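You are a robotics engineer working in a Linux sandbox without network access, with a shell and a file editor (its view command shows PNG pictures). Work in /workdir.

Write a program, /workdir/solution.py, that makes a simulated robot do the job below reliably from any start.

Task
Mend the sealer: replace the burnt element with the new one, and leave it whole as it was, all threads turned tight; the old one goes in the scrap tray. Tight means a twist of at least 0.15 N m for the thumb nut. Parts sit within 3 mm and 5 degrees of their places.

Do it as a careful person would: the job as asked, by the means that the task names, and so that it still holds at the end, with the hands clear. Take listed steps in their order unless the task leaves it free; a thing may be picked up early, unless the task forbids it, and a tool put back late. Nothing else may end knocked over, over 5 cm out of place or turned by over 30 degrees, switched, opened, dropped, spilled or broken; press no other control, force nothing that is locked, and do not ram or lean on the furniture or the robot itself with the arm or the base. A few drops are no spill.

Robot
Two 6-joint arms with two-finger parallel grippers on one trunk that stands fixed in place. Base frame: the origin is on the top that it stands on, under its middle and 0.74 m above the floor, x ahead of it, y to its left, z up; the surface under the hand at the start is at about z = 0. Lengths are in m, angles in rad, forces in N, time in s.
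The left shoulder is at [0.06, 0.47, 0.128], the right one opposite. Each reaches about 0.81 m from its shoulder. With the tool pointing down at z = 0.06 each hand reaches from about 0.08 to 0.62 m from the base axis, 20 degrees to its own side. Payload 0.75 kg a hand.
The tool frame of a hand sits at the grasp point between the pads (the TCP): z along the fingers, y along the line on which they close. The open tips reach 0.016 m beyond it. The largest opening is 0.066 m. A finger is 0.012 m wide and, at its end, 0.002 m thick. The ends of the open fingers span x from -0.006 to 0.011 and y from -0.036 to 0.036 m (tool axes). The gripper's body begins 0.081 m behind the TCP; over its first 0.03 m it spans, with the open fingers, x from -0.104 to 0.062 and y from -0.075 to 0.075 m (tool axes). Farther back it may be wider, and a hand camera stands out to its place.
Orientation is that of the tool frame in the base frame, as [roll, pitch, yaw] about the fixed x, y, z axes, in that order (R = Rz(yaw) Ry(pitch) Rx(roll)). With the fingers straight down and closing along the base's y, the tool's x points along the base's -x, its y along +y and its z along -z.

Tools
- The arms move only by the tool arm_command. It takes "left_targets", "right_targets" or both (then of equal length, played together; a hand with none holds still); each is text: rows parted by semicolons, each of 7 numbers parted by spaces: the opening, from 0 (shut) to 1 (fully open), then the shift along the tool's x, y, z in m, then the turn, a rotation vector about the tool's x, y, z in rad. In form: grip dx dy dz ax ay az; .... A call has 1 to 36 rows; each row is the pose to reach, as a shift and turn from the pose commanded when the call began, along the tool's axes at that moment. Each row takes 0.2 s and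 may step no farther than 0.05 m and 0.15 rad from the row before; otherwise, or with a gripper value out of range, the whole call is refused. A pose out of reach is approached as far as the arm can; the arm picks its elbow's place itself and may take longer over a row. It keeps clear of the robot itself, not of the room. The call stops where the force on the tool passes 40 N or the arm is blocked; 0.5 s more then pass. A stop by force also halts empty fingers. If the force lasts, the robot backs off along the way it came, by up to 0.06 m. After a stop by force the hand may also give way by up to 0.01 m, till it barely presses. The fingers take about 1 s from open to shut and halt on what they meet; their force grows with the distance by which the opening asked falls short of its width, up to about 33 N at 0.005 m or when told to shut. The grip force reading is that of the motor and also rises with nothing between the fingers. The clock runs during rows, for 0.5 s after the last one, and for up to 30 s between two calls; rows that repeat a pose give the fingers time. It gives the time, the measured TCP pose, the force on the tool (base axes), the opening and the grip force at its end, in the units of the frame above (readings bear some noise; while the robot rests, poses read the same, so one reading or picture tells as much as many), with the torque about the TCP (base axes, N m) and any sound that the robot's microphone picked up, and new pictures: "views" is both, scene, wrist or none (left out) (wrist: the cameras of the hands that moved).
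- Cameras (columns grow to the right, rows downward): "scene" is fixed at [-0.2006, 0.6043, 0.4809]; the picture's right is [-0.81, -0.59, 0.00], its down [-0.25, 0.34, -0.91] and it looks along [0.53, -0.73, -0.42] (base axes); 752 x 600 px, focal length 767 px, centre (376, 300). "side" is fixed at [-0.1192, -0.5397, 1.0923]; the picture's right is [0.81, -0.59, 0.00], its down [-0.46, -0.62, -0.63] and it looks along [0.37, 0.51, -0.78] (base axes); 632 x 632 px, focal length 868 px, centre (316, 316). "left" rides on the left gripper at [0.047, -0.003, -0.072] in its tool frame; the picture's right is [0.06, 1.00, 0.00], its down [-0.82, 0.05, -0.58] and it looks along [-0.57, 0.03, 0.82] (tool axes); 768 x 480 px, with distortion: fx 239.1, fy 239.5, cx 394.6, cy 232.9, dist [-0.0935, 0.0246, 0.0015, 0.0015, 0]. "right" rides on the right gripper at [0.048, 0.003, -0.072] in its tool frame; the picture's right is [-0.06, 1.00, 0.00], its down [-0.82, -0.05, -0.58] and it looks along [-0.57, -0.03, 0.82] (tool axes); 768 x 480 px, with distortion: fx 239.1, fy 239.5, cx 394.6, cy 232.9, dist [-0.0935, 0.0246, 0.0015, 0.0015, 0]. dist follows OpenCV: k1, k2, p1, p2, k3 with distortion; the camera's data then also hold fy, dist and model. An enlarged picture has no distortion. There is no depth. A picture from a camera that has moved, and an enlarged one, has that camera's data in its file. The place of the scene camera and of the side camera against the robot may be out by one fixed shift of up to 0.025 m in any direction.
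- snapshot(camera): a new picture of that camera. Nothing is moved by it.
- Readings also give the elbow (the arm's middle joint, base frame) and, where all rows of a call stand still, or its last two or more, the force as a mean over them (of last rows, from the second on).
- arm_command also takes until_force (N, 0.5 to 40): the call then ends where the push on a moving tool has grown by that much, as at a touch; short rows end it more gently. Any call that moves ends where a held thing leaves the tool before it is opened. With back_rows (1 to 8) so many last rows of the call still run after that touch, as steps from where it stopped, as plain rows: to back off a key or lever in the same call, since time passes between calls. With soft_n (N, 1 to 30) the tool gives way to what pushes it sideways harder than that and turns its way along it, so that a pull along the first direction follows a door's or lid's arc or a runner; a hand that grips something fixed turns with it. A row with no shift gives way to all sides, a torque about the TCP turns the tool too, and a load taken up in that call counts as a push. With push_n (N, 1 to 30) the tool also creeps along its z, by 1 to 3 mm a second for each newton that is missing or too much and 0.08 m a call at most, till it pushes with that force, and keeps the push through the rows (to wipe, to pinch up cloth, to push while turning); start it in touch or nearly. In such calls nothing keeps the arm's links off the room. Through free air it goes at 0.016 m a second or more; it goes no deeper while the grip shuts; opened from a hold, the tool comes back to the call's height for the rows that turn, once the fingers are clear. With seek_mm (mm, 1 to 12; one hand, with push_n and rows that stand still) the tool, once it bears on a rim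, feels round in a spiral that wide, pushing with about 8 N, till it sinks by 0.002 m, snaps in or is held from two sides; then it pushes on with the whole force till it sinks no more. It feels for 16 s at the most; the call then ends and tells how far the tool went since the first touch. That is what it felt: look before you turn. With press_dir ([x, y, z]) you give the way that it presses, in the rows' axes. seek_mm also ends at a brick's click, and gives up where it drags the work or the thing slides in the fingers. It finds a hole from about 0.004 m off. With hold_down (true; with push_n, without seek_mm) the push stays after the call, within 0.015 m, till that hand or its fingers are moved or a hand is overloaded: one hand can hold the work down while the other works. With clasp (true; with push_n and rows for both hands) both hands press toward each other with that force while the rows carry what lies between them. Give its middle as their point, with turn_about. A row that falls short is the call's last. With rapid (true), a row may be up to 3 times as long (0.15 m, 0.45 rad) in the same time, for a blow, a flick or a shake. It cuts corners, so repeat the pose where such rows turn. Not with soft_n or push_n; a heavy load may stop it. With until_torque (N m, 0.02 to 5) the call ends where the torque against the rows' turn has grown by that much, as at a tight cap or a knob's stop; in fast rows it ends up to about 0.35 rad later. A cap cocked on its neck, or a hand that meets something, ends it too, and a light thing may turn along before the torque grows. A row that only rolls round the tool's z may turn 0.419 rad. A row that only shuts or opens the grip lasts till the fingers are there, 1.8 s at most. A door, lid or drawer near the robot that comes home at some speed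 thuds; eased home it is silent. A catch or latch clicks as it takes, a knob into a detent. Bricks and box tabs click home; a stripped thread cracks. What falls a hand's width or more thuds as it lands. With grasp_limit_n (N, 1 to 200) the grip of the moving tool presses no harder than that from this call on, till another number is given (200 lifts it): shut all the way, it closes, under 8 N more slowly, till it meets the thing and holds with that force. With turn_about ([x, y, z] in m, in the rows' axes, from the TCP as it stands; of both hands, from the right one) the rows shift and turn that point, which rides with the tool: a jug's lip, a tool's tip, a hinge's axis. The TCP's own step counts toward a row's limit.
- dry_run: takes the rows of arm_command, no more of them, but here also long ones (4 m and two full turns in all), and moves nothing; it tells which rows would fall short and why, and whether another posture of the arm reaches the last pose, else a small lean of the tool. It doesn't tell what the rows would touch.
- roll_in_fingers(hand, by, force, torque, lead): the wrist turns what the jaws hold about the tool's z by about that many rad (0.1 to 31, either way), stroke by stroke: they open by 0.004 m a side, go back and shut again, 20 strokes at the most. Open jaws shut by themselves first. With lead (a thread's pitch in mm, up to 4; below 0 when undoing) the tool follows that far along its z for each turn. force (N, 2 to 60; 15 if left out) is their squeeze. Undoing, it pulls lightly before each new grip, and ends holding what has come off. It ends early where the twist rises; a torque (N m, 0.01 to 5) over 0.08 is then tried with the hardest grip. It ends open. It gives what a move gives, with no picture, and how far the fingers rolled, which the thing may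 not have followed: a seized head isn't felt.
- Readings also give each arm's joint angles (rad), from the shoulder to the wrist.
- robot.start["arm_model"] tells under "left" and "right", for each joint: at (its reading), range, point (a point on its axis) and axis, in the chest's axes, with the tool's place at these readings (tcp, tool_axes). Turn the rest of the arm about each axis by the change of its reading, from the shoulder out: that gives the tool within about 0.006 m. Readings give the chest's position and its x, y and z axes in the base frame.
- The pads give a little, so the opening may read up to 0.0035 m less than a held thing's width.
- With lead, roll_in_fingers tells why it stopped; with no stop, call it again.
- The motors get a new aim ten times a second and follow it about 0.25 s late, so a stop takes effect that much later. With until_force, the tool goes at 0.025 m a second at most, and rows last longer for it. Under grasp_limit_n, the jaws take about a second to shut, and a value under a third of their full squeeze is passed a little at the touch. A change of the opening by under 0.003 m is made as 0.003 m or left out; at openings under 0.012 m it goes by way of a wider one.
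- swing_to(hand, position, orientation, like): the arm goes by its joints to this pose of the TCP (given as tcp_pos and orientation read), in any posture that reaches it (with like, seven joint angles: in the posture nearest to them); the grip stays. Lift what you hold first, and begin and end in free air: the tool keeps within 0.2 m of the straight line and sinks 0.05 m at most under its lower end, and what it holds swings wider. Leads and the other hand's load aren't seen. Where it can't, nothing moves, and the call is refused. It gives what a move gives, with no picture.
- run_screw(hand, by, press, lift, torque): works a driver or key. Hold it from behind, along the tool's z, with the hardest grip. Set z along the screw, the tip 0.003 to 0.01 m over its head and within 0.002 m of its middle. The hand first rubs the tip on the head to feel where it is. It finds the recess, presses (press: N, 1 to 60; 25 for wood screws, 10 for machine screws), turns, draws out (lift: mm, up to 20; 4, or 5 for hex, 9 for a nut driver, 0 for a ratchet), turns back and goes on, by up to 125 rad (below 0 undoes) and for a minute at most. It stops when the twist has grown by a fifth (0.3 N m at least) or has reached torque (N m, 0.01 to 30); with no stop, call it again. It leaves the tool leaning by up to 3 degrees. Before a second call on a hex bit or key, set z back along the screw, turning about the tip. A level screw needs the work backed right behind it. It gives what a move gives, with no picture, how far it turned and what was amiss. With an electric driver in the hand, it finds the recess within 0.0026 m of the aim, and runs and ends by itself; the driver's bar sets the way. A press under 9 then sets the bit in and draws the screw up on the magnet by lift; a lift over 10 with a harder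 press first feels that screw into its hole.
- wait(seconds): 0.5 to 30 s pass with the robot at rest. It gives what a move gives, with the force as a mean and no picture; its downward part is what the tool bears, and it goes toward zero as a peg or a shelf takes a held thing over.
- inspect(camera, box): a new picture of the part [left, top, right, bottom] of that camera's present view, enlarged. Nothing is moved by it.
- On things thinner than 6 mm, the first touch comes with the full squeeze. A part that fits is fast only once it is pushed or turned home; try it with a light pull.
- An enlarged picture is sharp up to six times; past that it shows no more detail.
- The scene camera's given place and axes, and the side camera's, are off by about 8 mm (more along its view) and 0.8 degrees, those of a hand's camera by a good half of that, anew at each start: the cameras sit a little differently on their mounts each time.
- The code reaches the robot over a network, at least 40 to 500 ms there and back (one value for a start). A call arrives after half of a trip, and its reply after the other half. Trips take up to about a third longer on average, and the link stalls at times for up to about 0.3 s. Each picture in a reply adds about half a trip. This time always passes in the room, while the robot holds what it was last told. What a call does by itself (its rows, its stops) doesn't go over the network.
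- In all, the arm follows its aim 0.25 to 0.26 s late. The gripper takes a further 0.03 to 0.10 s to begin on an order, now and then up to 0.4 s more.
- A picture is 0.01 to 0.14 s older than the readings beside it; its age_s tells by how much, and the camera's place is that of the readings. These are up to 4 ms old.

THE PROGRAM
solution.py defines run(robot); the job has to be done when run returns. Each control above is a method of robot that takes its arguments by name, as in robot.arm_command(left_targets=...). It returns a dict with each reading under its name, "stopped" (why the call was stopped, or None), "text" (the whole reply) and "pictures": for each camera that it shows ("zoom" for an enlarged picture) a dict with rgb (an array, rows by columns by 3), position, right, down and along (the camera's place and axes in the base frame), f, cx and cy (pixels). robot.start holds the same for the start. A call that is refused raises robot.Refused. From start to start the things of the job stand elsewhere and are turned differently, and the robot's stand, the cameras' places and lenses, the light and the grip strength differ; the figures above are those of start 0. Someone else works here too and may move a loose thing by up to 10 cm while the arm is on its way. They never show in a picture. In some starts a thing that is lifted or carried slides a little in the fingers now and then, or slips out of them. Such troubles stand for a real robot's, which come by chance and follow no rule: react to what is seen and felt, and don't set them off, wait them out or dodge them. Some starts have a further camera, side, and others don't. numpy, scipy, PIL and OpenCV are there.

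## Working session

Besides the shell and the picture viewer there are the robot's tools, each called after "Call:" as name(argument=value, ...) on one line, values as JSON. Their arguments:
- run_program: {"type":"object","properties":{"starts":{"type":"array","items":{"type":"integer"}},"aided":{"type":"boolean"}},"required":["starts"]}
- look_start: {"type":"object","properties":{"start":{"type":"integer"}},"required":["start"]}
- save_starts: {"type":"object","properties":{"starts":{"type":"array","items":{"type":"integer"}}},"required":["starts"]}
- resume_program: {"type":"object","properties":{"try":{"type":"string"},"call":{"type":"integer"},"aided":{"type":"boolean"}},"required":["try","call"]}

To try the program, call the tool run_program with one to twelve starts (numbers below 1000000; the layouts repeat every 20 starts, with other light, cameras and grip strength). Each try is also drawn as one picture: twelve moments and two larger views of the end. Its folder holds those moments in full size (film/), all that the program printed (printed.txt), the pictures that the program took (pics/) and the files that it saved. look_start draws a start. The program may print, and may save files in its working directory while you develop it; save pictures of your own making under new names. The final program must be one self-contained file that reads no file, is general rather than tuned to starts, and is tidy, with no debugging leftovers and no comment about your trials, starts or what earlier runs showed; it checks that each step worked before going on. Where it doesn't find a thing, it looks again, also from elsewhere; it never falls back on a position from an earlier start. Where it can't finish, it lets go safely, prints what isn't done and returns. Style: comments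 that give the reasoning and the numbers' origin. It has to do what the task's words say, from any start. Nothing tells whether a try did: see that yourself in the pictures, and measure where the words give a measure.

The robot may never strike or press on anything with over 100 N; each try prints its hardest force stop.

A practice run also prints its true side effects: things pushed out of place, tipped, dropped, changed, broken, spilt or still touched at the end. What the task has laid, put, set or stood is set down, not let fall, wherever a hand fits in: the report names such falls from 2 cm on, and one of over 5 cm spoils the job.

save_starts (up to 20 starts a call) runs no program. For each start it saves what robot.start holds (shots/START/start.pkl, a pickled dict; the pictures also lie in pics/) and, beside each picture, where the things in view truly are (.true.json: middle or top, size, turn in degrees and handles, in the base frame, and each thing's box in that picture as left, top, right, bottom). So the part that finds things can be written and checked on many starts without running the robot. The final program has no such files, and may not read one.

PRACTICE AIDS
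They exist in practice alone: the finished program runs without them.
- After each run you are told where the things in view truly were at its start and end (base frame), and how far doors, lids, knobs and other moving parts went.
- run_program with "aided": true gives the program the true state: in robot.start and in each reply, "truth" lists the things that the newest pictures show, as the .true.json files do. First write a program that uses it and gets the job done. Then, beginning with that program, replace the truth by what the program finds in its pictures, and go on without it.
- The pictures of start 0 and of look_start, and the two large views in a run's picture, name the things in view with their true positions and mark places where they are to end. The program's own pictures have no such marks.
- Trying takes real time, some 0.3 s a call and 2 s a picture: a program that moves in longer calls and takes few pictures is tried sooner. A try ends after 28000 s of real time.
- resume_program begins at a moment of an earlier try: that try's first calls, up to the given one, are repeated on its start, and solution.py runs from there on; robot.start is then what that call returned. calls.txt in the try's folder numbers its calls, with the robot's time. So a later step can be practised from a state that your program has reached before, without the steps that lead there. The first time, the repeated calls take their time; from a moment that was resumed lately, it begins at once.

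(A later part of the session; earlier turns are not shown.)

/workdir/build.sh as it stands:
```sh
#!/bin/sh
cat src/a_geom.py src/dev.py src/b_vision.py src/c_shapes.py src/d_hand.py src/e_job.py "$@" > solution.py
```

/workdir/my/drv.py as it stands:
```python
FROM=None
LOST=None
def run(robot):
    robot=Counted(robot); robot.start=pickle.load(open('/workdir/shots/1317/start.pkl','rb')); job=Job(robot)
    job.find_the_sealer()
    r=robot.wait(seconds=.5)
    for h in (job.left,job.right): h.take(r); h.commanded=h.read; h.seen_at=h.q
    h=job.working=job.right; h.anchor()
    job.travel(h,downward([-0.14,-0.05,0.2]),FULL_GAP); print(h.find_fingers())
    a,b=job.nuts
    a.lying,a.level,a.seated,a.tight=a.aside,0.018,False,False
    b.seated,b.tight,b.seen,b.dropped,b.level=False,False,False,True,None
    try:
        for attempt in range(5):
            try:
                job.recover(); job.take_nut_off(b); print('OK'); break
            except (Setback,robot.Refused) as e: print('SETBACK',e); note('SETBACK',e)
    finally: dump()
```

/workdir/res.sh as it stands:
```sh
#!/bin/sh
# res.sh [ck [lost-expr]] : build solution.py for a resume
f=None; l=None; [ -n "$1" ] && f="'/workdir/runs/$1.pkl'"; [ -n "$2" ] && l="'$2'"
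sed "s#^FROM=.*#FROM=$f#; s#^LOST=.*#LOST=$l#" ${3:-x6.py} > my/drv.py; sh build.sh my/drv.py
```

```bash
cd /workdir && grep -v "settle\|anchor\|^look\|ZOOM" runs/101*/notes.txt | cut -c1-190 | head -70
```

```text
sealer 0.93 347 [274.2 -73.5 6.5][-0.5 0.2 0.3]
fingers right [5.8 1.1 -2.3][-0.1 0.0 -0.6] 0.96
sealer 0.87 377 [-36.2 12.2 4.0][2.4 2.0 -0.7]
    flat 0.79 37 level 0.79 37 fallen 1.00 43
  find thumb nut at the front upright [18.0] 1.00 43 [-61.4 -11.8 14.0][-41.7 81.4 -4.6] ASKEW TRUE [-68.0 -15.0] top 29 yaw 198 tilt 90
    flat 0.80 33 level 0.33 17 fallen 0.73 45
  find thumb nut at the front upright [79.0] 0.73 45 [-90.4 9.6 77.6][-25.2 48.8 -1.2] ASKEW TRUE [-68.0 -15.0] top 29 yaw 198 tilt 90
  find thumb nut at the front upright [88.0] 0.86 31 [-104.8 11.9 85.2][0.0 -0.0 -0.6] ASKEW TRUE [-68.0 -15.0] top 29 yaw 198 tilt 90
    flat 0.25 24 level 0.54 52 fallen 0.75 70
  find thumb nut at the front upright [18.0] 0.75 70 [-60.8 -10.4 10.5][-38.3 82.9 -8.3] ASKEW TRUE [-68.0 -15.0] top 29 yaw 198 tilt 90
    flat 0.24 23 level 0.25 24 fallen 0.48 44
  find thumb nut at the front upright [79.0] 0.48 44 [-37.4 89.6 76.6][-52.3 -0.1 0.1] ASKEW TRUE [-68.0 -15.0] top 29 yaw 198 tilt 90
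    flat 0.33 32 level 0.35 34 fallen 0.42 47
  find thumb nut at the front upright [88.0] 0.33 32 [-67.0 -16.4 88.0][-0.0 0.0 0.1]  TRUE [-68.0 -15.0] top 29 yaw 198 tilt 90
grasp right -1 [0.0] [30.0] 25.5 [-21.6 3.9]
  SEALER MOVED 0.57 50
  measure thumb nut at the front 0.95 135 [-57.0 -9.6 12.8][-37.3 82.3 -9.0] ASKEW moved [4.5 3.2 2.1]  TRUE [-68.0 -15.0] top 29 yaw 198 tilt 90
  measure thumb nut at the front 0.94 132 [-57.7 -9.9 13.0][-37.1 83.0 -9.4] ASKEW moved [-0.8 -0.5 0.3]  TRUE [-68.0 -15.0] top 29 yaw 198 tilt 90
  measure thumb nut at the front 0.86 118 [-58.0 -9.7 13.2][-35.7 82.9 -10.7] ASKEW moved [-0.3 0.3 0.2]  TRUE [-68.0 -15.0] top 29 yaw 198 tilt 90
  grasp off by [1.1 -0.0 -1.3][-0.9 0.3 -0.4]
  gap [25.5]
  measure thumb nut at the front 0.87 97 [-57.4 -7.1 41.5][-34.9 83.0 -11.4] ASKEW moved [0.1 0.1 0.3] held [-0.3 -0.0 0.1][0.2 -0.1 0.0] TRUE [-67.0 -12.0] top 57 yaw 198 tilt 90
spot [-142.8 0.9 15.1][-81.4 15.6 68.4] [7.0] trunk [-244.4 66.9 0.3][-0.2 -0.1 -0.3]
  measure thumb nut at the front 0.76 84 [-145.7 0.5 118.7][-82.8 15.8 68.9] ASKEW moved [-0.2 1.0 -0.3] held [0.3 -0.0 1.0][-0.3 -0.2 0.0] TRUE [-139.0 -10.0] top 135 yaw -64 tilt 78
  measure thumb nut at the front 0.78 86 [-141.7 -0.8 44.8][-81.1 16.9 67.6] ASKEW moved [0.4 0.1 0.0] held [0.5 -0.4 0.9][0.9 0.3 0.0] TRUE [-134.0 -14.0] top 60 yaw -65 tilt 78
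  set down [-0.8 -2.0 -1.7][-0.3 0.4 -0.1] [-0.8  0.   6.7]
    flat 0.46 44 level 0.46 44 fallen 0.93 129
  find thumb nut at the front upright [18.0] 0.46 44 [-137.3 -5.4 18.0][-0.0 -0.0 -0.0]  TRUE [-133.0 -10.0] top 29 yaw -58 tilt 90
    flat 0.33 32 level 0.46 44 fallen 0.40 57
  find thumb nut at the front upright [79.0] 0.40 57 [-130.0 -115.2 77.0][-2.3 -49.2 -1.0] ASKEW TRUE [-133.0 -10.0] top 29 yaw -58 tilt 90
    flat 0.28 27 level 0.28 27 fallen 0.47 43
  find thumb nut at the front upright [88.0] 0.47 43 [-58.6 -82.3 76.0][0.7 -128.4 1.8] ASKEW TRUE [-133.0 -10.0] top 29 yaw -58 tilt 90
    flat 0.68 65 level 0.68 65 fallen 0.97 115
  find thumb nut at the front upright [18.0] 0.97 115 [-139.0 1.7 7.8][-78.4 -46.7 1.5] ASKEW TRUE [-133.0 -10.0] top 29 yaw -58 tilt 90
grasp right 6 [0.0] [0.0] 13.0 [-6.2 6.8]
  measure thumb nut at the front 0.83 100 [-140.4 -0.1 12.7][-79.0 -42.1 5.3] ASKEW moved [-1.2 -1.9 4.7]  TRUE [-133.0 -10.0] top 29 yaw -58 tilt 90
  measure thumb nut at the front 0.95 113 [-140.5 0.2 12.7][-81.1 -38.0 9.8] ASKEW moved [-0.1 0.3 0.0]  TRUE [-133.0 -10.0] top 29 yaw -58 tilt 90
  measure thumb nut at the front 1.00 117 [-140.5 0.3 12.8][-79.8 -41.7 6.2] ASKEW moved [0.0 0.1 0.0]  TRUE [-133.0 -10.0] top 29 yaw -58 tilt 90
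  grasp off by [-0.0 0.2 0.6][0.5 1.2 -0.2]
  gap [23.1]
  measure thumb nut at the front 0.96 72 [-138.6 2.2 38.7][-80.8 -41.8 6.1] ASKEW moved [0.9 0.1 -0.4] held [0.6 0.7 -0.4][-0.6 -0.0 -0.0] TRUE [-132.0 -7.0] top 56 yaw -58 tilt 90
spot [-124.1 -21.6 17.2][15.4 -75.2 138.7] [-6.9] trunk [-247.2 68.4 -0.2][-0.3 -0.2 -0.3]
  DETOUR ['[-50.0 40.0 135.0][-1.1 0.4]', '[-50.0 40.0 135.0][-0.0 -32.9]'] [15.0]
  measure thumb nut at the front 0.96 72 [-123.1 -21.3 124.7][15.8 -75.0 138.6] ASKEW moved [0.0 -0.0 0.0] held [0.6 0.7 -0.4][-0.6 -0.3 -0.0] TRUE [-122.0 -16.0] top 139 yaw 77 tilt 56
  measure thumb nut at the front 0.99 74 [-123.8 -22.3 47.2][15.5 -75.2 138.7] ASKEW moved [0.1 0.0 0.1] held [0.6 0.6 -0.3][-0.5 -0.2 0.0] TRUE [-122.0 -17.0] top 61 yaw 77 tilt 56
  set down [-0.9 1.3 1.0][-0.1 0.1 0.2] [-0.3 -0.5  7.6]
    flat 0.75 72 level 0.72 69 fallen 0.98 139
  find thumb nut at the front upright [18.0] 0.98 139 [-122.1 -20.4 12.1][46.6 -0.1 -0.1] ASKEW TRUE [-121.0 -16.0] top 29 yaw 74 tilt 47
grasp right 0 [0.0] [0.0] 0.0 [3.6 3.6]
  measure thumb nut at the front 1.00 118 [-124.3 -21.1 17.4][47.2 2.5 -5.0] ASKEW moved [-2.0 -0.9 5.1]  TRUE [-121.0 -16.0] top 29 yaw 74 tilt 47
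  measure thumb nut at the front 0.97 115 [-124.8 -21.2 17.3][47.0 5.1 -10.6] ASKEW moved [-0.4 -0.2 -0.3]  TRUE [-121.0 -16.0] top 29 yaw 74 tilt 47
    flat 0.31 30 level 0.47 45 fallen 0.65 78
  measure thumb nut at the front 0.69 84 [-125.1 -20.8 17.5][46.9 6.8 -16.1] ASKEW moved [-0.2 0.5 0.1]  TRUE [-121.0 -16.0] top 29 yaw 74 tilt 47
  grasp off by [-1.0 -0.2 1.1][0.5 0.3 0.1]
  gap [23.1]
  MISS thumb nut at the front 0.53 25 [-123.6 -21.4 42.0][46.7 7.2 -16.0] ASKEW moved [0.2 -0.9 -1.9] held [0.0 0.0 0.0][0.0 0.0 0.0] TRUE [-121.0 -16.0] top 56 yaw 74 tilt 47
spot [-139.7 -6.3 18.2][-0.0 3.1 163.4] [7.0] trunk [-248.2 67.9 -0.0][-0.3 -0.1 -0.4]
  measure thumb nut at the front 0.55 26 [-137.1 -7.5 124.2][0.0 3.5 163.2] ASKEW moved [-0.2 0.3 0.2] held [0.3 -0.2 0.2][-0.4 -0.0 0.0] TRUE [-136.0 -11.0] top 125 yaw 248 tilt 2
  measure thumb nut at the front 0.55 26 [-138.7 -6.6 46.7][-0.8 3.8 163.5] ASKEW moved [-0.0 0.8 -0.4] held [0.5 -1.0 -0.2][0.0 0.3 -0.0] TRUE [-136.0 -11.0] top 48 yaw 248 tilt 2
  set down [-4.9 1.4 -0.9][0.2 0.6 -0.6] [1.8 1.6 5.4]
  find thumb nut at the front upright [18.0] 1.00 96 [-133.6 -11.0 18.8][0.1 0.1 1.0]  TRUE [-132.0 -13.0] top 18 yaw 247 tilt 0
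grasp right -3 [0.0] [0.0] 1.5 [13.5 15.0]
  measure thumb nut at the front 1.00 96 [-134.1 -10.0 18.1][-0.0 0.0 3.9]  moved [-1.0 1.2 0.2]  TRUE [-132.0 -13.0] top 18 yaw 247 tilt 0
  measure thumb nut at the front 1.00 96 [-134.3 -10.0 18.2][-0.0 0.0 6.1]  moved [-0.3 0.1 0.5]  TRUE [-132.0 -13.0] top 18 yaw 247 tilt 0
  measure thumb nut at the front 1.00 96 [-134.6 -9.8 18.1][-0.0 0.0 7.0]  moved [-0.3 0.3 0.1]  TRUE [-132.0 -13.0] top 18 yaw 247 tilt 0
  grasp off by [-0.7 0.4 0.1][-0.4 0.3 0.2]
  gap [23.1]
  measure thumb nut at the front 1.00 67 [-130.9 -8.6 45.7][0.0 0.6 -30.0]  moved [1.3 -0.3 -0.5] held [1.3 0.2 -0.5][-0.2 0.3 -6.7] TRUE [-130.0 -12.0] top 46 yaw 238 tilt 1
  measure thumb nut at the front 1.00 69 [-131.0 -8.4 46.3][-0.4 0.8 -32.2]  moved [-0.1 0.2 0.6] held [1.1 0.4 0.0][-0.6 0.5 -8.9] TRUE [-130.0 -12.0] top 47 yaw 238 tilt 1
spot [-168.0 -140.0 18.0][0.0 0.0 0.0] [7.0] trunk [-247.5 69.2 0.0][-0.3 -0.2 -0.7]
```

```bash
cd /workdir && python final.py && for r in 066 070 072 090 091 095 098; do ls -d runs/${r}_* | wc -l; done | tr '\n' ' '; echo; cat runs/{066,070,072,090,091,095,098}_*/printed.txt | grep -i "left the tool\|stopped in" | sed -E 's/^(Could not |SETBACK )//; s/ ?:.*(left the tool|held thing left|the held thing|force on).*/ \1/; s/ at the (front|hinge)//' | sort | uniq -c; grep -n -i -E "#.*(\btrial|\bstart\b|\bstarts\b|\bruns?\b|earlier|debug|layout)|\"\"\".*(\btrial|\bstarts\b|\bruns\b|earlier|layout)" solution.py; grep -n "open(\|pickle\|truth\|^import\|^from" solution.py
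```

```text
undefined set()
unused {'run'}
unused attrs set()
2084 lines; over 120: 0 max 120
4 1 0 10 10 12 12 
      1 put in the new element left the tool
      2 put the burnt element in the scrap tray left the tool
      1 put the cover back left the tool
      2 screw the thumb nut back on left the tool
      1 take off the cover left the tool
      1 take off the thumb nut force on
      2 take off the thumb nut left the tool
418:# of the element: y runs along the element away from the hinge, the studs are toward -x. A loose
459:# x runs from a link's joint to the next, y along the joint's axis.
711:        # Start from the usual posture, turned toward the goal, so that the elbow stays up.
848:            if row[3:] @ rows[-1][3:] < -np.pi:  # past half a turn, a dry run would take the long way round
872:        """The pose to command for joint angles. Each joint's command runs ahead by its friction on the side to which
1917:        """A stroke raises the nut by 0.9 mm, until it runs off its thread 6.3 mm above its seat.
7:from wherever a slipped or moved part has left things.
10:import itertools
11:from collections import namedtuple
12:from functools import partial
14:import cv2
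15:import numpy as np
16:from scipy.ndimage import gaussian_filter1d
17:from scipy.spatial import ConvexHull
18:from scipy.spatial.transform import Rotationls: cannot access 'runs/072_*': No such file or directory
cat: 'runs/072_*/printed.txt': No such file or directory
```

Call:
run_program(starts=[1501,1523,1545,1568,1590,1612,1634,1656,1669,1697,1700,1726])

```text
start 1501: the program ran to its end; ended at 1273 s after 771 calls; force stops 0; side effects: none; picture: runs/102_start1501/film.png
truly, at the start (base frame, m): new element middle [0.436, -0.189, 0.021], turned -59.0 degrees; element cover middle [0.278, -0.065, 0.067], turned -90.0 degrees; thumb nut middle [0.263, 0.005, 0.07], turned -90.0 degrees; thumb nut middle [0.263, -0.135, 0.07], turned -90.0 degrees; burnt element middle [0.297, -0.065, 0.069], turned -90.0 degrees; scrap top [0.327, 0.175, 0.004], turned -90.0 degrees; spare sealer arm middle [0.297, -0.35, 0.25], turned to 125.0 degrees (shut 0.0, open 125.0); spare sealer middle [0.291, -0.09, 0.056], turned -90.0 degrees; scrap tray middle [0.327, 0.175, 0.013], turned -90.0 degrees; element rest middle [0.436, -0.189, 0.008], turned -59.0 degrees; leaflet middle [0.621, -0.058, 0.133], turned -86.0 degrees; bottle cap middle [0.237, 0.405, 0.011], turned 90.0 degrees; refill bottle middle [0.327, 0.465, 0.07], turned -168.0 degrees
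truly, at the end (base frame, m): new element middle [0.297, -0.064, 0.069], turned -90.0 degrees; element cover middle [0.278, -0.065, 0.067], turned -90.0 degrees; thumb nut middle [0.262, 0.005, 0.07], turned 124.0 degrees; thumb nut middle [0.263, -0.135, 0.07], turned 122.0 degrees; burnt element middle [0.328, 0.175, 0.009], turned 0.0 degrees; scrap top [0.327, 0.175, 0.004], turned -90.0 degrees; spare sealer arm middle [0.298, -0.35, 0.25], turned to 125.0 degrees (shut 0.0, open 125.0); spare sealer middle [0.291, -0.09, 0.056], turned -90.0 degrees; bottle cap middle [0.237, 0.405, 0.011], turned 90.0 degrees; scrap tray middle [0.327, 0.175, 0.013], turned -90.0 degrees; refill bottle middle [0.327, 0.465, 0.07], turned -168.0 degrees; bottle cap middle [0.237, 0.465, 0.011], turned 90.0 degrees; element rest middle [0.436, -0.189, 0.008], turned -59.0 degrees; bottle cap middle [0.237, 0.525, 0.011], turned 90.0 degrees; refill bottle middle [0.412, 0.465, 0.07], turned -121.0 degrees; refill bottle middle [0.327, 0.55, 0.07], turned 98.0 degrees
truly, parts that move: spare sealer arm turns from 0 (shut) to 125 (open) degrees: 125 at the start, 125 to 125 on the way, 125 at the end
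The sealer is mended.

start 1523: the program ran to its end; ended at 2234 s after 1328 calls; force stops 0; side effects: none; picture: runs/102_start1523/film.png
truly, at the start (base frame, m): new element middle [0.408, -0.016, 0.021], turned -95.0 degrees; element cover middle [0.278, -0.065, 0.067], turned -90.0 degrees; thumb nut middle [0.263, 0.005, 0.07], turned -90.0 degrees; thumb nut middle [0.263, -0.135, 0.07], turned -90.0 degrees; burnt element middle [0.297, -0.065, 0.069], turned -90.0 degrees; scrap top [0.327, 0.175, 0.004], turned -90.0 degrees; spare sealer arm middle [0.297, -0.35, 0.25], turned to 125.0 degrees (shut 0.0, open 125.0); spare sealer middle [0.291, -0.09, 0.056], turned -90.0 degrees; scrap tray middle [0.327, 0.175, 0.013], turned -90.0 degrees; element rest middle [0.408, -0.016, 0.008], turned -95.0 degrees; leaflet middle [0.587, -0.172, 0.133], turned -89.0 degrees; bottle cap middle [0.237, 0.405, 0.011], turned 90.0 degrees; refill bottle middle [0.327, 0.465, 0.07], turned -168.0 degrees
truly, at the end (base frame, m): new element middle [0.296, -0.066, 0.069], turned -90.0 degrees; element cover middle [0.278, -0.065, 0.067], turned -90.0 degrees; thumb nut middle [0.262, 0.005, 0.07], turned 31.0 degrees; thumb nut middle [0.262, -0.135, 0.07], turned 149.0 degrees; burnt element middle [0.328, 0.175, 0.009], turned 0.0 degrees; scrap top [0.327, 0.175, 0.004], turned -90.0 degrees; spare sealer arm middle [0.298, -0.35, 0.25], turned to 125.0 degrees (shut 0.0, open 125.0); spare sealer middle [0.29, -0.09, 0.056], turned -90.0 degrees; bottle cap middle [0.237, 0.405, 0.011], turned 90.0 degrees; scrap tray middle [0.327, 0.175, 0.013], turned -90.0 degrees; refill bottle middle [0.327, 0.465, 0.07], turned -168.0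 degrees; bottle cap middle [0.237, 0.465, 0.011], turned 90.0 degrees; bottle cap middle [0.237, 0.525, 0.011], turned 90.0 degrees; refill bottle middle [0.412, 0.465, 0.07], turned -121.0 degrees; refill bottle middle [0.327, 0.55, 0.07], turned 98.0 degrees; element rest middle [0.408, -0.016, 0.008], turned -95.0 degrees
truly, parts that move: spare sealer arm turns from 0 (shut) to 125 (open) degrees: 125 at the start, 125 to 125 on the way, 125 at the end
Could not take off the thumb nut at the hinge: the right hand was stopped in row 14 (right hand): the held thing left the tool; the commanded pose is now the measured one.
Could not put in the new element: the new element does not go on.
Could not put in the new element: the new element does not go on.
The sealer is mended.

start 1545: the program ran to its end; ended at 964 s after 535 calls; force stops 0; side effects: none; picture: runs/102_start1545/film.png
truly, at the start (base frame, m): new element middle [0.466, -0.034, 0.021], turned -93.0 degrees; element cover middle [0.278, -0.065, 0.067], turned -90.0 degrees; thumb nut middle [0.263, 0.005, 0.07], turned -90.0 degrees; thumb nut middle [0.263, -0.135, 0.07], turned -90.0 degrees; burnt element middle [0.297, -0.065, 0.069], turned -90.0 degrees; scrap top [0.327, 0.175, 0.004], turned -90.0 degrees; spare sealer arm middle [0.297, -0.35, 0.25], turned to 125.0 degrees (shut 0.0, open 125.0); spare sealer middle [0.291, -0.09, 0.056], turned -90.0 degrees; scrap tray middle [0.327, 0.175, 0.013], turned -90.0 degrees; element rest middle [0.466, -0.034, 0.008], turned -93.0 degrees; leaflet middle [0.617, -0.2, 0.133], turned -89.0 degrees; bottle cap middle [0.237, 0.405, 0.011], turned 90.0 degrees; refill bottle middle [0.327, 0.465, 0.07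], turned -168.0 degrees
truly, at the end (base frame, m): new element middle [0.296, -0.066, 0.069], turned -90.0 degrees; element cover middle [0.278, -0.064, 0.067], turned -90.0 degrees; thumb nut middle [0.261, 0.005, 0.07], turned -55.0 degrees; thumb nut middle [0.262, -0.135, 0.07], turned -126.0 degrees; burnt element middle [0.328, 0.175, 0.009], turned 0.0 degrees; scrap top [0.327, 0.175, 0.004], turned -90.0 degrees; spare sealer arm middle [0.298, -0.35, 0.25], turned to 125.0 degrees (shut 0.0, open 125.0); spare sealer middle [0.29, -0.09, 0.056], turned -89.0 degrees; bottle cap middle [0.237, 0.405, 0.011], turned 90.0 degrees; scrap tray middle [0.327, 0.175, 0.013], turned -90.0 degrees; refill bottle middle [0.327, 0.465, 0.07], turned -168.0 degrees; bottle cap middle [0.237, 0.465, 0.011], turned 90.0 degrees; bottle cap middle [0.237, 0.525, 0.011], turned 90.0 degrees; refill bottle middle [0.412, 0.465, 0.07], turned -121.0 degrees; refill bottle middle [0.327, 0.55, 0.07], turned 98.0 degrees; bottle cap middle [0.237, 0.585, 0.011], turned 90.0 degrees
truly, parts that move: spare sealer arm turns from 0 (shut) to 125 (open) degrees: 125 at the start, 125 to 125 on the way, 125 at the end
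The sealer is mended.

start 1568: the program ran to its end; ended at 1044 s after 573 calls; force stops 0; side effects: none; picture: runs/102_start1568/film.png
truly, at the start (base frame, m): new element middle [0.445, -0.127, 0.021], turned -95.0 degrees; element cover middle [0.278, -0.065, 0.067], turned -90.0 degrees; thumb nut middle [0.263, 0.005, 0.07], turned -90.0 degrees; thumb nut middle [0.263, -0.135, 0.07], turned -90.0 degrees; burnt element middle [0.297, -0.065, 0.069], turned -90.0 degrees; scrap top [0.327, 0.175, 0.004], turned -90.0 degrees; spare sealer arm middle [0.297, -0.35, 0.25], turned to 125.0 degrees (shut 0.0, open 125.0); scrap tray middle [0.327, 0.175, 0.013], turned -90.0 degrees; spare sealer middle [0.291, -0.09, 0.056], turned -90.0 degrees; element rest middle [0.445, -0.127, 0.008], turned -95.0 degrees; leaflet middle [0.641, -0.173, 0.133], turned -92.0 degrees; bottle cap middle [0.237, 0.405, 0.011], turned 90.0 degrees; refill bottle middle [0.327, 0.465, 0.07], turned -168.0 degrees; refill bottle middle [0.412, 0.465, 0.07], turned -121.0 degrees
truly, at the end (base frame, m): new element middle [0.295, -0.065, 0.069], turned -90.0 degrees; element cover middle [0.277, -0.065, 0.067], turned -90.0 degrees; thumb nut middle [0.26, 0.004, 0.07], turned -127.0 degrees; thumb nut middle [0.262, -0.136, 0.07], turned -144.0 degrees; burnt element middle [0.33, 0.182, 0.009], turned -1.0 degrees; scrap top [0.327, 0.182, 0.004], turned -91.0 degrees; spare sealer arm middle [0.298, -0.35, 0.25], turned to 125.0 degrees (shut 0.0, open 125.0); spare sealer middle [0.289, -0.09, 0.056], turned -89.0 degrees; bottle cap middle [0.237, 0.405, 0.011], turned 90.0 degrees; scrap tray middle [0.327, 0.182, 0.013], turned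 -91.0 degrees; bottle cap middle [0.237, 0.465, 0.011], turned 90.0 degrees; refill bottle middle [0.327, 0.465, 0.07], turned -168.0 degrees; bottle cap middle [0.237, 0.525, 0.011], turned 90.0 degrees; refill bottle middle [0.412, 0.465, 0.07], turned -121.0 degrees; element rest middle [0.445, -0.127, 0.008], turned -95.0 degrees; refill bottle middle [0.327, 0.55, 0.07], turned 98.0 degrees
truly, parts that move: spare sealer arm turns from 0 (shut) to 125 (open) degrees: 125 at the start, 125 to 125 on the way, 125 at the end
The sealer is mended.

start 1590: the program ran to its end; ended at 1017 s after 571 calls; force stops 0; side effects: none; picture: runs/102_start1590/film.png
truly, at the start (base frame, m): new element middle [0.423, -0.024, 0.021], turned -77.0 degrees; element cover middle [0.278, -0.065, 0.067], turned -90.0 degrees; thumb nut middle [0.263, 0.005, 0.07], turned -90.0 degrees; thumb nut middle [0.263, -0.135, 0.07], turned -90.0 degrees; burnt element middle [0.297, -0.065, 0.069], turned -90.0 degrees; scrap top [0.327, 0.175, 0.004], turned -90.0 degrees; spare sealer arm middle [0.297, -0.35, 0.25], turned to 125.0 degrees (shut 0.0, open 125.0); scrap tray middle [0.327, 0.175, 0.013], turned -90.0 degrees; spare sealer middle [0.291, -0.09, 0.056], turned -90.0 degrees; element rest middle [0.423, -0.024, 0.008], turned -77.0 degrees; leaflet middle [0.577, -0.009, 0.133], turned -90.0 degrees; bottle cap middle [0.237, 0.405, 0.011], turned 90.0 degrees; refill bottle middle [0.327, 0.465, 0.07], turned -168.0 degrees; refill bottle middle [0.412, 0.465, 0.07], turned -121.0 degrees; bottle cap middle [0.237, 0.465, 0.011], turned 90.0 degrees; refill bottle middle [0.327, 0.55, 0.07], turned 98.0 degrees
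truly, at the end (base frame, m): new element middle [0.296, -0.064, 0.069], turned -90.0 degrees; element cover middle [0.278, -0.066, 0.067], turned -90.0 degrees; thumb nut middle [0.263, 0.005, 0.07], turned -148.0 degrees; thumb nut middle [0.263, -0.135, 0.07], turned -116.0 degrees; burnt element middle [0.328, 0.177, 0.009], turned 0.0 degrees; scrap top [0.327, 0.175, 0.004], turned -90.0 degrees; spare sealer arm middle [0.297, -0.35, 0.25], turned to 125.0 degrees (shut 0.0, open 125.0); spare sealer middle [0.291, -0.09, 0.056], turned -90.0 degrees; bottle cap middle [0.237, 0.405, 0.011], turned 90.0 degrees; scrap tray middle [0.327, 0.175, 0.013], turned -90.0 degrees; refill bottle middle [0.327, 0.465, 0.07], turned -168.0 degrees; bottle cap middle [0.237, 0.465, 0.011], turned 90.0 degrees; refill bottle middle [0.412, 0.465, 0.07], turned -121.0 degrees; bottle cap middle [0.237, 0.525, 0.011], turned 90.0 degrees; refill bottle middle [0.327, 0.55, 0.07], turned 98.0 degrees; element rest middle [0.423, -0.024, 0.008], turned -76.0 degrees
truly, parts that move: spare sealer arm turns from 0 (shut) to 125 (open) degrees: 125 at the start, 125 to 125 on the way, 125 at the end
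Could not screw the thumb nut at the hinge back on: the thumb nut at the hinge is not where it was.
The sealer is mended.

start 1612: the program ran to its end; ended at 954 s after 547 calls; force stops 0; side effects: none; picture: runs/102_start1612/film.png
truly, at the start (base frame, m): new element middle [0.408, -0.089, 0.021], turned -95.0 degrees; element cover middle [0.278, -0.065, 0.067], turned -90.0 degrees; thumb nut middle [0.263, 0.005, 0.07], turned -90.0 degrees; thumb nut middle [0.263, -0.135, 0.07], turned -90.0 degrees; burnt element middle [0.297, -0.065, 0.069], turned -90.0 degrees; scrap top [0.327, 0.175, 0.004], turned -90.0 degrees; spare sealer arm middle [0.297, -0.35, 0.25], turned to 125.0 degrees (shut 0.0, open 125.0); scrap tray middle [0.327, 0.175, 0.013], turned -90.0 degrees; spare sealer middle [0.291, -0.09, 0.056], turned -90.0 degrees; element rest middle [0.408, -0.089, 0.008], turned -95.0 degrees; leaflet middle [0.573, -0.22, 0.133], turned -90.0 degrees; bottle cap middle [0.237, 0.405, 0.011], turned 90.0 degrees; refill bottle middle [0.327, 0.465, 0.07], turned -168.0 degrees; refill bottle middle [0.412, 0.465, 0.07], turned -121.0 degrees; bottle cap middle [0.237, 0.465, 0.011], turned 90.0 degrees
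truly, at the end (base frame, m): new element middle [0.295, -0.066, 0.069], turned -90.0 degrees; element cover middle [0.278, -0.064, 0.067], turned -89.0 degrees; thumb nut middle [0.261, 0.004, 0.07], turned -113.0 degrees; thumb nut middle [0.262, -0.136, 0.07], turned -151.0 degrees; burnt element middle [0.328, 0.174, 0.009], turned 0.0 degrees; scrap top [0.327, 0.175, 0.004], turned -90.0 degrees; spare sealer arm middle [0.298, -0.35, 0.25], turned to 125.0 degrees (shut 0.0, open 125.0); spare sealer middle [0.29, -0.09, 0.056], turned -89.0 degrees; bottle cap middle [0.237, 0.405, 0.011], turned 90.0 degrees; scrap tray middle [0.327, 0.175, 0.013], turned -90.0 degrees; bottle cap middle [0.237, 0.465, 0.011], turned 90.0 degrees; refill bottle middle [0.327, 0.465, 0.07], turned -168.0 degrees; element rest middle [0.408, -0.089, 0.008], turned -95.0 degrees; bottle cap middle [0.237, 0.525, 0.011], turned 90.0 degrees; refill bottle middle [0.412, 0.465, 0.07], turned -121.0 degrees; refill bottle middle [0.327, 0.55, 0.07], turned 98.0 degrees
truly, parts that move: spare sealer arm turns from 0 (shut) to 125 (open) degrees: 125 at the start, 125 to 125 on the way, 125 at the end
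The sealer is mended.

start 1634: the simulator could not run this start; take another

start 1656: the program ran to its end; ended at 1064 s after 643 calls; force stops 0; side effects: none; picture: runs/102_start1656/film.png
truly, at the start (base frame, m): new element middle [0.422, -0.157, 0.021], turned -106.0 degrees; element cover middle [0.278, -0.065, 0.067], turned -90.0 degrees; thumb nut middle [0.263, 0.005, 0.07], turned -90.0 degrees; thumb nut middle [0.263, -0.135, 0.07], turned -90.0 degrees; burnt element middle [0.297, -0.065, 0.069], turned -90.0 degrees; scrap top [0.327, 0.175, 0.004], turned -90.0 degrees; spare sealer arm middle [0.297, -0.35, 0.25], turned to 125.0 degrees (shut 0.0, open 125.0); spare sealer middle [0.291, -0.09, 0.056], turned -90.0 degrees; element rest middle [0.422, -0.157, 0.008], turned -106.0 degrees; scrap tray middle [0.327, 0.175, 0.013], turned -90.0 degrees; leaflet middle [0.627, -0.027, 0.133], turned -94.0 degrees; bottle cap middle [0.237, 0.405, 0.011], turned 90.0 degrees
truly, at the end (base frame, m): new element middle [0.297, -0.066, 0.069], turned -90.0 degrees; element cover middle [0.279, -0.064, 0.067], turned -90.0 degrees; thumb nut middle [0.262, 0.005, 0.07], turned -64.0 degrees; thumb nut middle [0.263, -0.135, 0.07], turned -151.0 degrees; burnt element middle [0.329, 0.168, 0.009], turned 1.0 degrees; scrap top [0.327, 0.168, 0.004], turned -89.0 degrees; spare sealer arm middle [0.297, -0.35, 0.25], turned to 125.0 degrees (shut 0.0, open 125.0); spare sealer middle [0.29, -0.09, 0.056], turned -90.0 degrees; bottle cap middle [0.237, 0.405, 0.011], turned 90.0 degrees; scrap tray middle [0.327, 0.168, 0.013], turned -89.0 degrees; refill bottle middle [0.327, 0.465, 0.07], turned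 -168.0 degrees; bottle cap middle [0.237, 0.465, 0.011], turned 90.0 degrees; element rest middle [0.422, -0.157, 0.008], turned -106.0 degrees; bottle cap middle [0.237, 0.525, 0.011], turned 90.0 degrees; refill bottle middle [0.412, 0.465, 0.07], turned -121.0 degrees; refill bottle middle [0.327, 0.55, 0.07], turned 98.0 degrees
truly, parts that move: spare sealer arm turns from 0 (shut) to 125 (open) degrees: 125 at the start, 125 to 125 on the way, 125 at the end
Could not put the cover back: the right hand was stopped in row 6 (right hand): the held thing left the tool; the commanded pose is now the measured one.
The sealer is mended.

start 1669: the program ran to its end; ended at 899 s after 554 calls; force stops 0; side effects: none; picture: runs/102_start1669/film.png
truly, at the start (base frame, m): new element middle [0.372, -0.149, 0.021], turned -84.0 degrees; element cover middle [0.228, -0.065, 0.067], turned -90.0 degrees; thumb nut middle [0.213, 0.005, 0.07], turned -90.0 degrees; thumb nut middle [0.213, -0.135, 0.07], turned -90.0 degrees; burnt element middle [0.247, -0.065, 0.069], turned -90.0 degrees; scrap top [0.277, 0.175, 0.004], turned -90.0 degrees; spare sealer arm middle [0.247, -0.35, 0.25], turned to 125.0 degrees (shut 0.0, open 125.0); element rest middle [0.372, -0.149, 0.008], turned -84.0 degrees; scrap tray middle [0.277, 0.175, 0.013], turned -90.0 degrees; leaflet middle [0.531, -0.06, 0.133], turned -94.0 degrees; spare sealer middle [0.241, -0.09, 0.056], turned -90.0 degrees; refill bottle middle [0.362, 0.465, 0.07], turned -121.0 degrees; bottle cap middle [0.187, 0.405, 0.011], turned 90.0 degrees; refill bottle middle [0.277, 0.465, 0.07], turned -168.0 degrees
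truly, at the end (base frame, m): new element middle [0.247, -0.065, 0.069], turned -90.0 degrees; element cover middle [0.229, -0.065, 0.067], turned -90.0 degrees; thumb nut middle [0.213, 0.005, 0.07], turned 177.0 degrees; thumb nut middle [0.213, -0.135, 0.07], turned -132.0 degrees; burnt element middle [0.278, 0.169, 0.009], turned 1.0 degrees; scrap top [0.277, 0.168, 0.004], turned -89.0 degrees; spare sealer arm middle [0.247, -0.35, 0.25], turned to 125.0 degrees (shut 0.0, open 125.0); spare sealer middle [0.241, -0.09, 0.056], turned -90.0 degrees; bottle cap middle [0.187, 0.405, 0.011], turned 90.0 degrees; scrap tray middle [0.277, 0.168, 0.013], turned -89.0 degrees; refill bottle middle [0.277, 0.465, 0.07], turned -168.0 degrees; bottle cap middle [0.187, 0.465, 0.011], turned 90.0 degrees; element rest middle [0.372, -0.149, 0.008], turned -84.0 degrees; refill bottle middle [0.362, 0.465, 0.07], turned -121.0 degrees; bottle cap middle [0.187, 0.525, 0.011], turned 90.0 degrees; refill bottle middle [0.277, 0.55, 0.07], turned 98.0 degrees
truly, parts that move: spare sealer arm turns from 0 (shut) to 125 (open) degrees: 125 at the start, 125 to 125 on the way, 125 at the end
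The sealer is mended.

start 1697: the program ran to its end; ended at 811 s after 531 calls; force stops 0; side effects: none; picture: runs/102_start1697/film.png
truly, at the start (base frame, m): new element middle [0.336, -0.01, 0.021], turned -86.0 degrees; element cover middle [0.228, -0.065, 0.067], turned -90.0 degrees; thumb nut middle [0.213, 0.005, 0.07], turned -90.0 degrees; thumb nut middle [0.213, -0.135, 0.07], turned -90.0 degrees; burnt element middle [0.247, -0.065, 0.069], turned -90.0 degrees; scrap top [0.277, 0.175, 0.004], turned -90.0 degrees; spare sealer arm middle [0.247, -0.35, 0.25], turned to 125.0 degrees (shut 0.0, open 125.0); leaflet middle [0.528, -0.137, 0.133], turned -85.0 degrees; scrap tray middle [0.277, 0.175, 0.013], turned -90.0 degrees; element rest middle [0.336, -0.01, 0.008], turned -86.0 degrees; spare sealer middle [0.241, -0.09, 0.056], turned -90.0 degrees; refill bottle middle [0.362, 0.465, 0.07], turned -121.0 degrees; bottle cap middle [0.187, 0.405, 0.011], turned 90.0 degrees; refill bottle middle [0.277, 0.465, 0.07], turned -168.0 degrees
truly, at the end (base frame, m): new element middle [0.245, -0.065, 0.069], turned -89.0 degrees; element cover middle [0.228, -0.064, 0.067], turned -89.0 degrees; thumb nut middle [0.211, 0.004, 0.07], turned 79.0 degrees; thumb nut middle [0.212, -0.136, 0.07], turned -132.0 degrees; burnt element middle [0.278, 0.175, 0.009], turned 0.0 degrees; scrap top [0.277, 0.175, 0.004], turned -90.0 degrees; spare sealer arm middle [0.248, -0.35, 0.25], turned to 125.0 degrees (shut 0.0, open 125.0); spare sealer middle [0.24, -0.09, 0.056], turned -89.0 degrees; bottle cap middle [0.187, 0.405, 0.011], turned 90.0 degrees; scrap tray middle [0.277, 0.175, 0.013], turned -90.0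 degrees; refill bottle middle [0.277, 0.465, 0.07], turned -168.0 degrees; bottle cap middle [0.187, 0.465, 0.011], turned 90.0 degrees; bottle cap middle [0.187, 0.525, 0.011], turned 90.0 degrees; refill bottle middle [0.362, 0.465, 0.07], turned -121.0 degrees; refill bottle middle [0.277, 0.55, 0.07], turned 98.0 degrees; element rest middle [0.336, -0.01, 0.008], turned -86.0 degrees
truly, parts that move: spare sealer arm turns from 0 (shut) to 125 (open) degrees: 125 at the start, 125 to 125 on the way, 125 at the end
The sealer is mended.

start 1700: the program ran to its end; ended at 937 s after 581 calls; force stops 0; side effects: none; picture: runs/102_start1700/film.png
truly, at the start (base frame, m): new element middle [0.432, 0.025, 0.021], turned -100.0 degrees; element cover middle [0.278, -0.015, 0.067], turned -90.0 degrees; thumb nut middle [0.263, 0.055, 0.07], turned -90.0 degrees; thumb nut middle [0.263, -0.085, 0.07], turned -90.0 degrees; burnt element middle [0.297, -0.015, 0.069], turned -90.0 degrees; scrap top [0.327, 0.225, 0.004], turned -90.0 degrees; spare sealer arm middle [0.297, -0.3, 0.25], turned to 125.0 degrees (shut 0.0, open 125.0); scrap tray middle [0.327, 0.225, 0.013], turned -90.0 degrees; spare sealer middle [0.291, -0.04, 0.056], turned -90.0 degrees; element rest middle [0.432, 0.025, 0.008], turned -100.0 degrees; leaflet middle [0.591, -0.052, 0.133], turned -91.0 degrees; bottle cap middle [0.237, 0.455, 0.011], turned 90.0 degrees; refill bottle middle [0.327, 0.515, 0.07], turned -168.0 degrees; refill bottle middle [0.412, 0.515, 0.07], turned -121.0 degrees; bottle cap middle [0.237, 0.515, 0.011], turned 90.0 degrees
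truly, at the end (base frame, m): new element middle [0.295, -0.015, 0.069], turned -89.0 degrees; element cover middle [0.276, -0.015, 0.067], turned -90.0 degrees; thumb nut middle [0.26, 0.054, 0.07], turned -142.0 degrees; thumb nut middle [0.262, -0.086, 0.07], turned -144.0 degrees; burnt element middle [0.329, 0.234, 0.009], turned 0.0 degrees; scrap top [0.327, 0.232, 0.004], turned -90.0 degrees; spare sealer arm middle [0.299, -0.3, 0.25], turned to 125.0 degrees (shut 0.0, open 125.0); spare sealer middle [0.289, -0.04, 0.056], turned -89.0 degrees; bottle cap middle [0.237, 0.455, 0.011], turned 90.0 degrees; scrap tray middle [0.327, 0.232, 0.013], turned -90.0 degrees; bottle cap middle [0.237, 0.515, 0.011], turned 90.0 degrees; refill bottle middle [0.327, 0.515, 0.07], turned -168.0 degrees; bottle cap middle [0.237, 0.575, 0.011], turned 90.0 degrees; refill bottle middle [0.412, 0.515, 0.07], turned -121.0 degrees; refill bottle middle [0.327, 0.6, 0.07], turned 98.0 degrees; element rest middle [0.432, 0.025, 0.008], turned -100.0 degrees
truly, parts that move: spare sealer arm turns from 0 (shut) to 125 (open) degrees: 125 at the start, 125 to 125 on the way, 125 at the end
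The sealer is mended.

start 1726: the program ran to its end; ended at 830 s after 512 calls; force stops 0; side effects: none; picture: runs/102_start1726/film.png
truly, at the start (base frame, m): new element middle [0.412, -0.147, 0.021], turned -112.0 degrees; element cover middle [0.278, -0.065, 0.067], turned -90.0 degrees; thumb nut middle [0.263, 0.005, 0.07], turned -90.0 degrees; thumb nut middle [0.263, -0.135, 0.07], turned -90.0 degrees; burnt element middle [0.297, -0.065, 0.069], turned -90.0 degrees; scrap top [0.327, 0.175, 0.004], turned -90.0 degrees; spare sealer arm middle [0.297, -0.35, 0.25], turned to 125.0 degrees (shut 0.0, open 125.0); spare sealer middle [0.291, -0.09, 0.056], turned -90.0 degrees; scrap tray middle [0.327, 0.175, 0.013], turned -90.0 degrees; element rest middle [0.412, -0.147, 0.008], turned -112.0 degrees; leaflet middle [0.642, -0.184, 0.133], turned -87.0 degrees; bottle cap middle [0.237, 0.405, 0.011], turned 90.0 degrees
truly, at the end (base frame, m): new element middle [0.297, -0.065, 0.069], turned -90.0 degrees; element cover middle [0.279, -0.065, 0.067], turned -90.0 degrees; thumb nut middle [0.263, 0.005, 0.07], turned -113.0 degrees; thumb nut middle [0.263, -0.135, 0.07], turned -135.0 degrees; burnt element middle [0.329, 0.174, 0.009], turned 0.0 degrees; scrap top [0.327, 0.175, 0.004], turned -90.0 degrees; spare sealer arm middle [0.297, -0.35, 0.25], turned to 125.0 degrees (shut 0.0, open 125.0); spare sealer middle [0.291, -0.09, 0.056], turned -90.0 degrees; bottle cap middle [0.237, 0.405, 0.011], turned 90.0 degrees; scrap tray middle [0.327, 0.175, 0.013], turned -90.0 degrees; refill bottle middle [0.327, 0.465, 0.07], turned -168.0 degrees; bottle cap middle [0.237, 0.465, 0.011], turned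 90.0 degrees; element rest middle [0.412, -0.147, 0.008], turned -112.0 degrees; bottle cap middle [0.237, 0.525, 0.011], turned 90.0 degrees; refill bottle middle [0.412, 0.465, 0.07], turned -121.0 degrees; refill bottle middle [0.327, 0.55, 0.07], turned 98.0 degrees
truly, parts that move: spare sealer arm turns from 0 (shut) to 125 (open) degrees: 125 at the start, 125 to 125 on the way, 125 at the end
The sealer is mended.
```

```bash
cd /workdir; cmp solution.py runs/102_start1523/solution.py && echo same; cp solution.py solution_102.py; rm -rf src_102; cp -r src src_102; ls -d runs/102_*; ls runs/102_start1634 2>/dev/null; cat runs/102_start1634/printed.txt 2>/dev/null; tail -3 runs/102_start1634/calls.txt 2>/dev/null; echo; grep -n " wait" runs/102_start1523/calls.txt; ls runs/102_start1523/pics | grep png | sed 's/.png//; s/_right/r/; s/_left/l/; s/_zoom/z/' | tr '\n' ' '
```

```text
same
runs/102_start1501
runs/102_start1523
runs/102_start1545
runs/102_start1568
runs/102_start1590
runs/102_start1612
runs/102_start1656
runs/102_start1669
runs/102_start1697
runs/102_start1700
runs/102_start1726

113:113 215.7 s wait
743:743 1275.9 s wait
1044:1044 1763.2 s wait
000l 000r 000_scene 000_side 004z 008z 012r 014r 017r 019r 020r 022r 024r 027r 029r 031r 040z 049z 058z 069z 080z 094z 1013l 1016l 1018l 1020l 1022l 1025l 1027l 1034l 1047l 1061l 1074l 1087l 1098l 1101l 1103l 1110l 1113l 1114l 1117l 1119l 112z 1133l 1145l 1147l 1149l 1151l 1154l 1157r 1158r 1161r 1163r 1166r 1171r 1173r 1175r 1177r 1180r 1182r 1185r 1188r 1190r 1192r 1197r 1198z 1200r 1201r 1202z 1204r 1205z 1207r 1208z 1210r 1211z 1213r 1214z 1218z 1224z 1231z 1240z 1247z 1256z 1284z 1310r 1311r 1314r 1316r 1319r 1324r 1325z 1327r 1328z 1330r 1331z 1334r 1335z 1337r 1338z 133r 1342z 1349z 134z 1355z 1362z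 1368z 1374z 137r 1382z 138z 1397r 1398r 146r 147r 150r 153r 155r 158r 163r 166r 168r 176r 179r 181r 183r 190r 192r 194r 202r 206r 208r 210r 216r 218r 220r 228r 231r 233r 236r 242r 243z 245r 246z 248r 249z 255r 258r 260r 263r 271z 278z 287z 294z 305z 317z 334z 352r 353z 356r 357z 359r 360z 362r 363z 370r 373r 375r 378r 382r 384r 386r 393r 396l 397l 399l 402l 404l 413l 418l 420l 422l 428l 431l 434l 440l 454l 456l 459l 471l 479l 490l 503l 517l 531l 534l 537l 550l 563l 577l 590l 604l 618l 621l 623l 637l 650l 664l 677l 690l 705l 708l 710l 723l 737l 750l 763l 777l 791l 794l 796l 802l 805l 806l 810l 812l 826l 842l 844l 846l 860l 873l 886l 900l 913l 927l 930l 932l 945l 959l 972l 985l 999l 
```

View /workdir/runs/102_start1523/film.png

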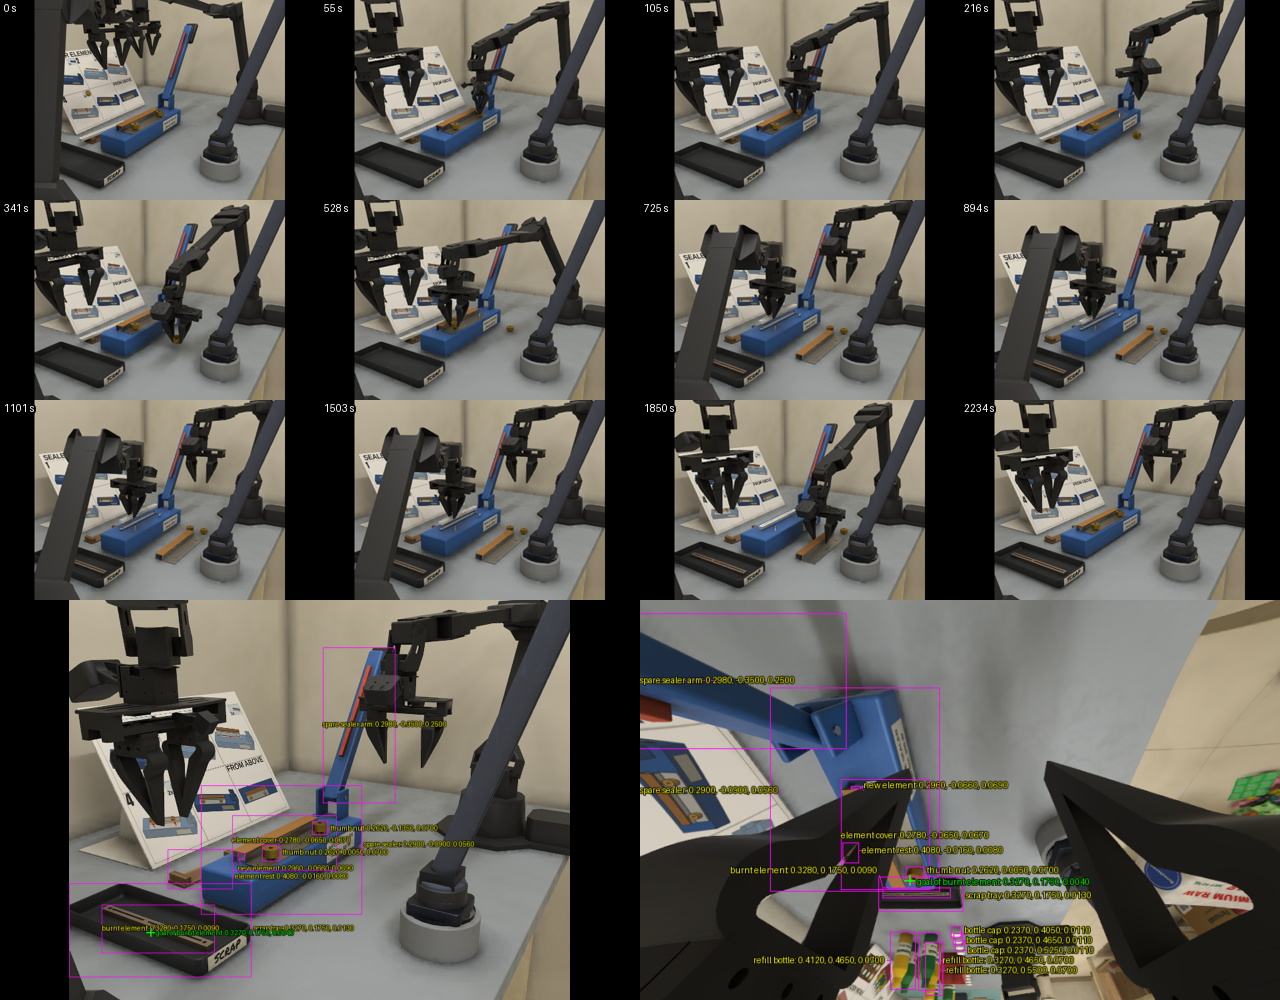

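```bash
cd /workdir && python - <<'E'
import glob,itertools
for d in sorted(glob.glob('runs/102_*')+glob.glob('runs/098_*')):
    c=[l.split()[3] for l in open(d+'/calls.txt')]
    # longest streaks of moves between two plain pictures
    runs=[];n=0;prev=None
    for k in c:
        if k=='arm_command': n+=1
        elif k in('snapshot','inspect'):
            if prev=='snapshot' and k=='snapshot' and n>=11: runs.append(n)
            n=0;prev=k
    print(d[5:],len(c),len(runs),end=' | ')
E
./res.sh
```

```text
098_start1300 575 0 | 098_start1309 549 0 | 098_start1311 628 1 | 098_start1317 767 0 | 098_start1322 548 0 | 098_start1344 578 1 | 098_start1366 576 0 | 098_start1373 626 0 | 098_start1395 546 0 | 098_start1418 636 0 | 098_start1427 560 1 | 098_start1439 544 0 | 102_start1501 771 3 | 102_start1523 1328 43 | 102_start1545 535 0 | 102_start1568 573 0 | 102_start1590 571 0 | 102_start1612 547 0 | 102_start1656 643 0 | 102_start1669 554 0 | 102_start1697 531 0 | 102_start1700 581 0 | 102_start1726 512 0 | 
```

Call:
run_program(starts=[1523], aided=true)

```text
start 1523: the program ran to its end; ended at 910 s after 532 calls; force stops 0; side effects: none; picture: runs/103_start1523/film.png
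truly, at the start (base frame, m): new element middle [0.408, -0.016, 0.021], turned -95.0 degrees; element cover middle [0.278, -0.065, 0.067], turned -90.0 degrees; thumb nut middle [0.263, 0.005, 0.07], turned -90.0 degrees; thumb nut middle [0.263, -0.135, 0.07], turned -90.0 degrees; burnt element middle [0.297, -0.065, 0.069], turned -90.0 degrees; scrap top [0.327, 0.175, 0.004], turned -90.0 degrees; spare sealer arm middle [0.297, -0.35, 0.25], turned to 125.0 degrees (shut 0.0, open 125.0); spare sealer middle [0.291, -0.09, 0.056], turned -90.0 degrees; scrap tray middle [0.327, 0.175, 0.013], turned -90.0 degrees; element rest middle [0.408, -0.016, 0.008], turned -95.0 degrees; leaflet middle [0.587, -0.172, 0.133], turned -89.0 degrees; bottle cap middle [0.237, 0.405, 0.011], turned 90.0 degrees; refill bottle middle [0.327, 0.465, 0.07], turned -168.0 degrees
truly, at the end (base frame, m): new element middle [0.296, -0.065, 0.069], turned -90.0 degrees; element cover middle [0.279, -0.064, 0.067], turned -90.0 degrees; thumb nut middle [0.262, 0.005, 0.07], turned -145.0 degrees; thumb nut middle [0.263, -0.135, 0.07], turned -150.0 degrees; burnt element middle [0.327, 0.177, 0.009], turned 0.0 degrees; scrap top [0.327, 0.175, 0.004], turned -90.0 degrees; spare sealer arm middle [0.297, -0.35, 0.25], turned to 125.0 degrees (shut 0.0, open 125.0); spare sealer middle [0.291, -0.09, 0.056], turned -90.0 degrees; bottle cap middle [0.237, 0.405, 0.011], turned 90.0 degrees; scrap tray middle [0.327, 0.175, 0.013], turned -90.0 degrees; refill bottle middle [0.327, 0.465, 0.07], turned -168.0 degrees; bottle cap middle [0.237, 0.465, 0.011], turned 90.0 degrees; bottle cap middle [0.237, 0.525, 0.011], turned 90.0 degrees; refill bottle middle [0.412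, 0.465, 0.07], turned -121.0 degrees; refill bottle middle [0.327, 0.55, 0.07], turned 98.0 degrees; element rest middle [0.408, -0.016, 0.008], turned -95.0 degrees
truly, parts that move: spare sealer arm turns from 0 (shut) to 125 (open) degrees: 125 at the start, 125 to 125 on the way, 125 at the end
DONE
```

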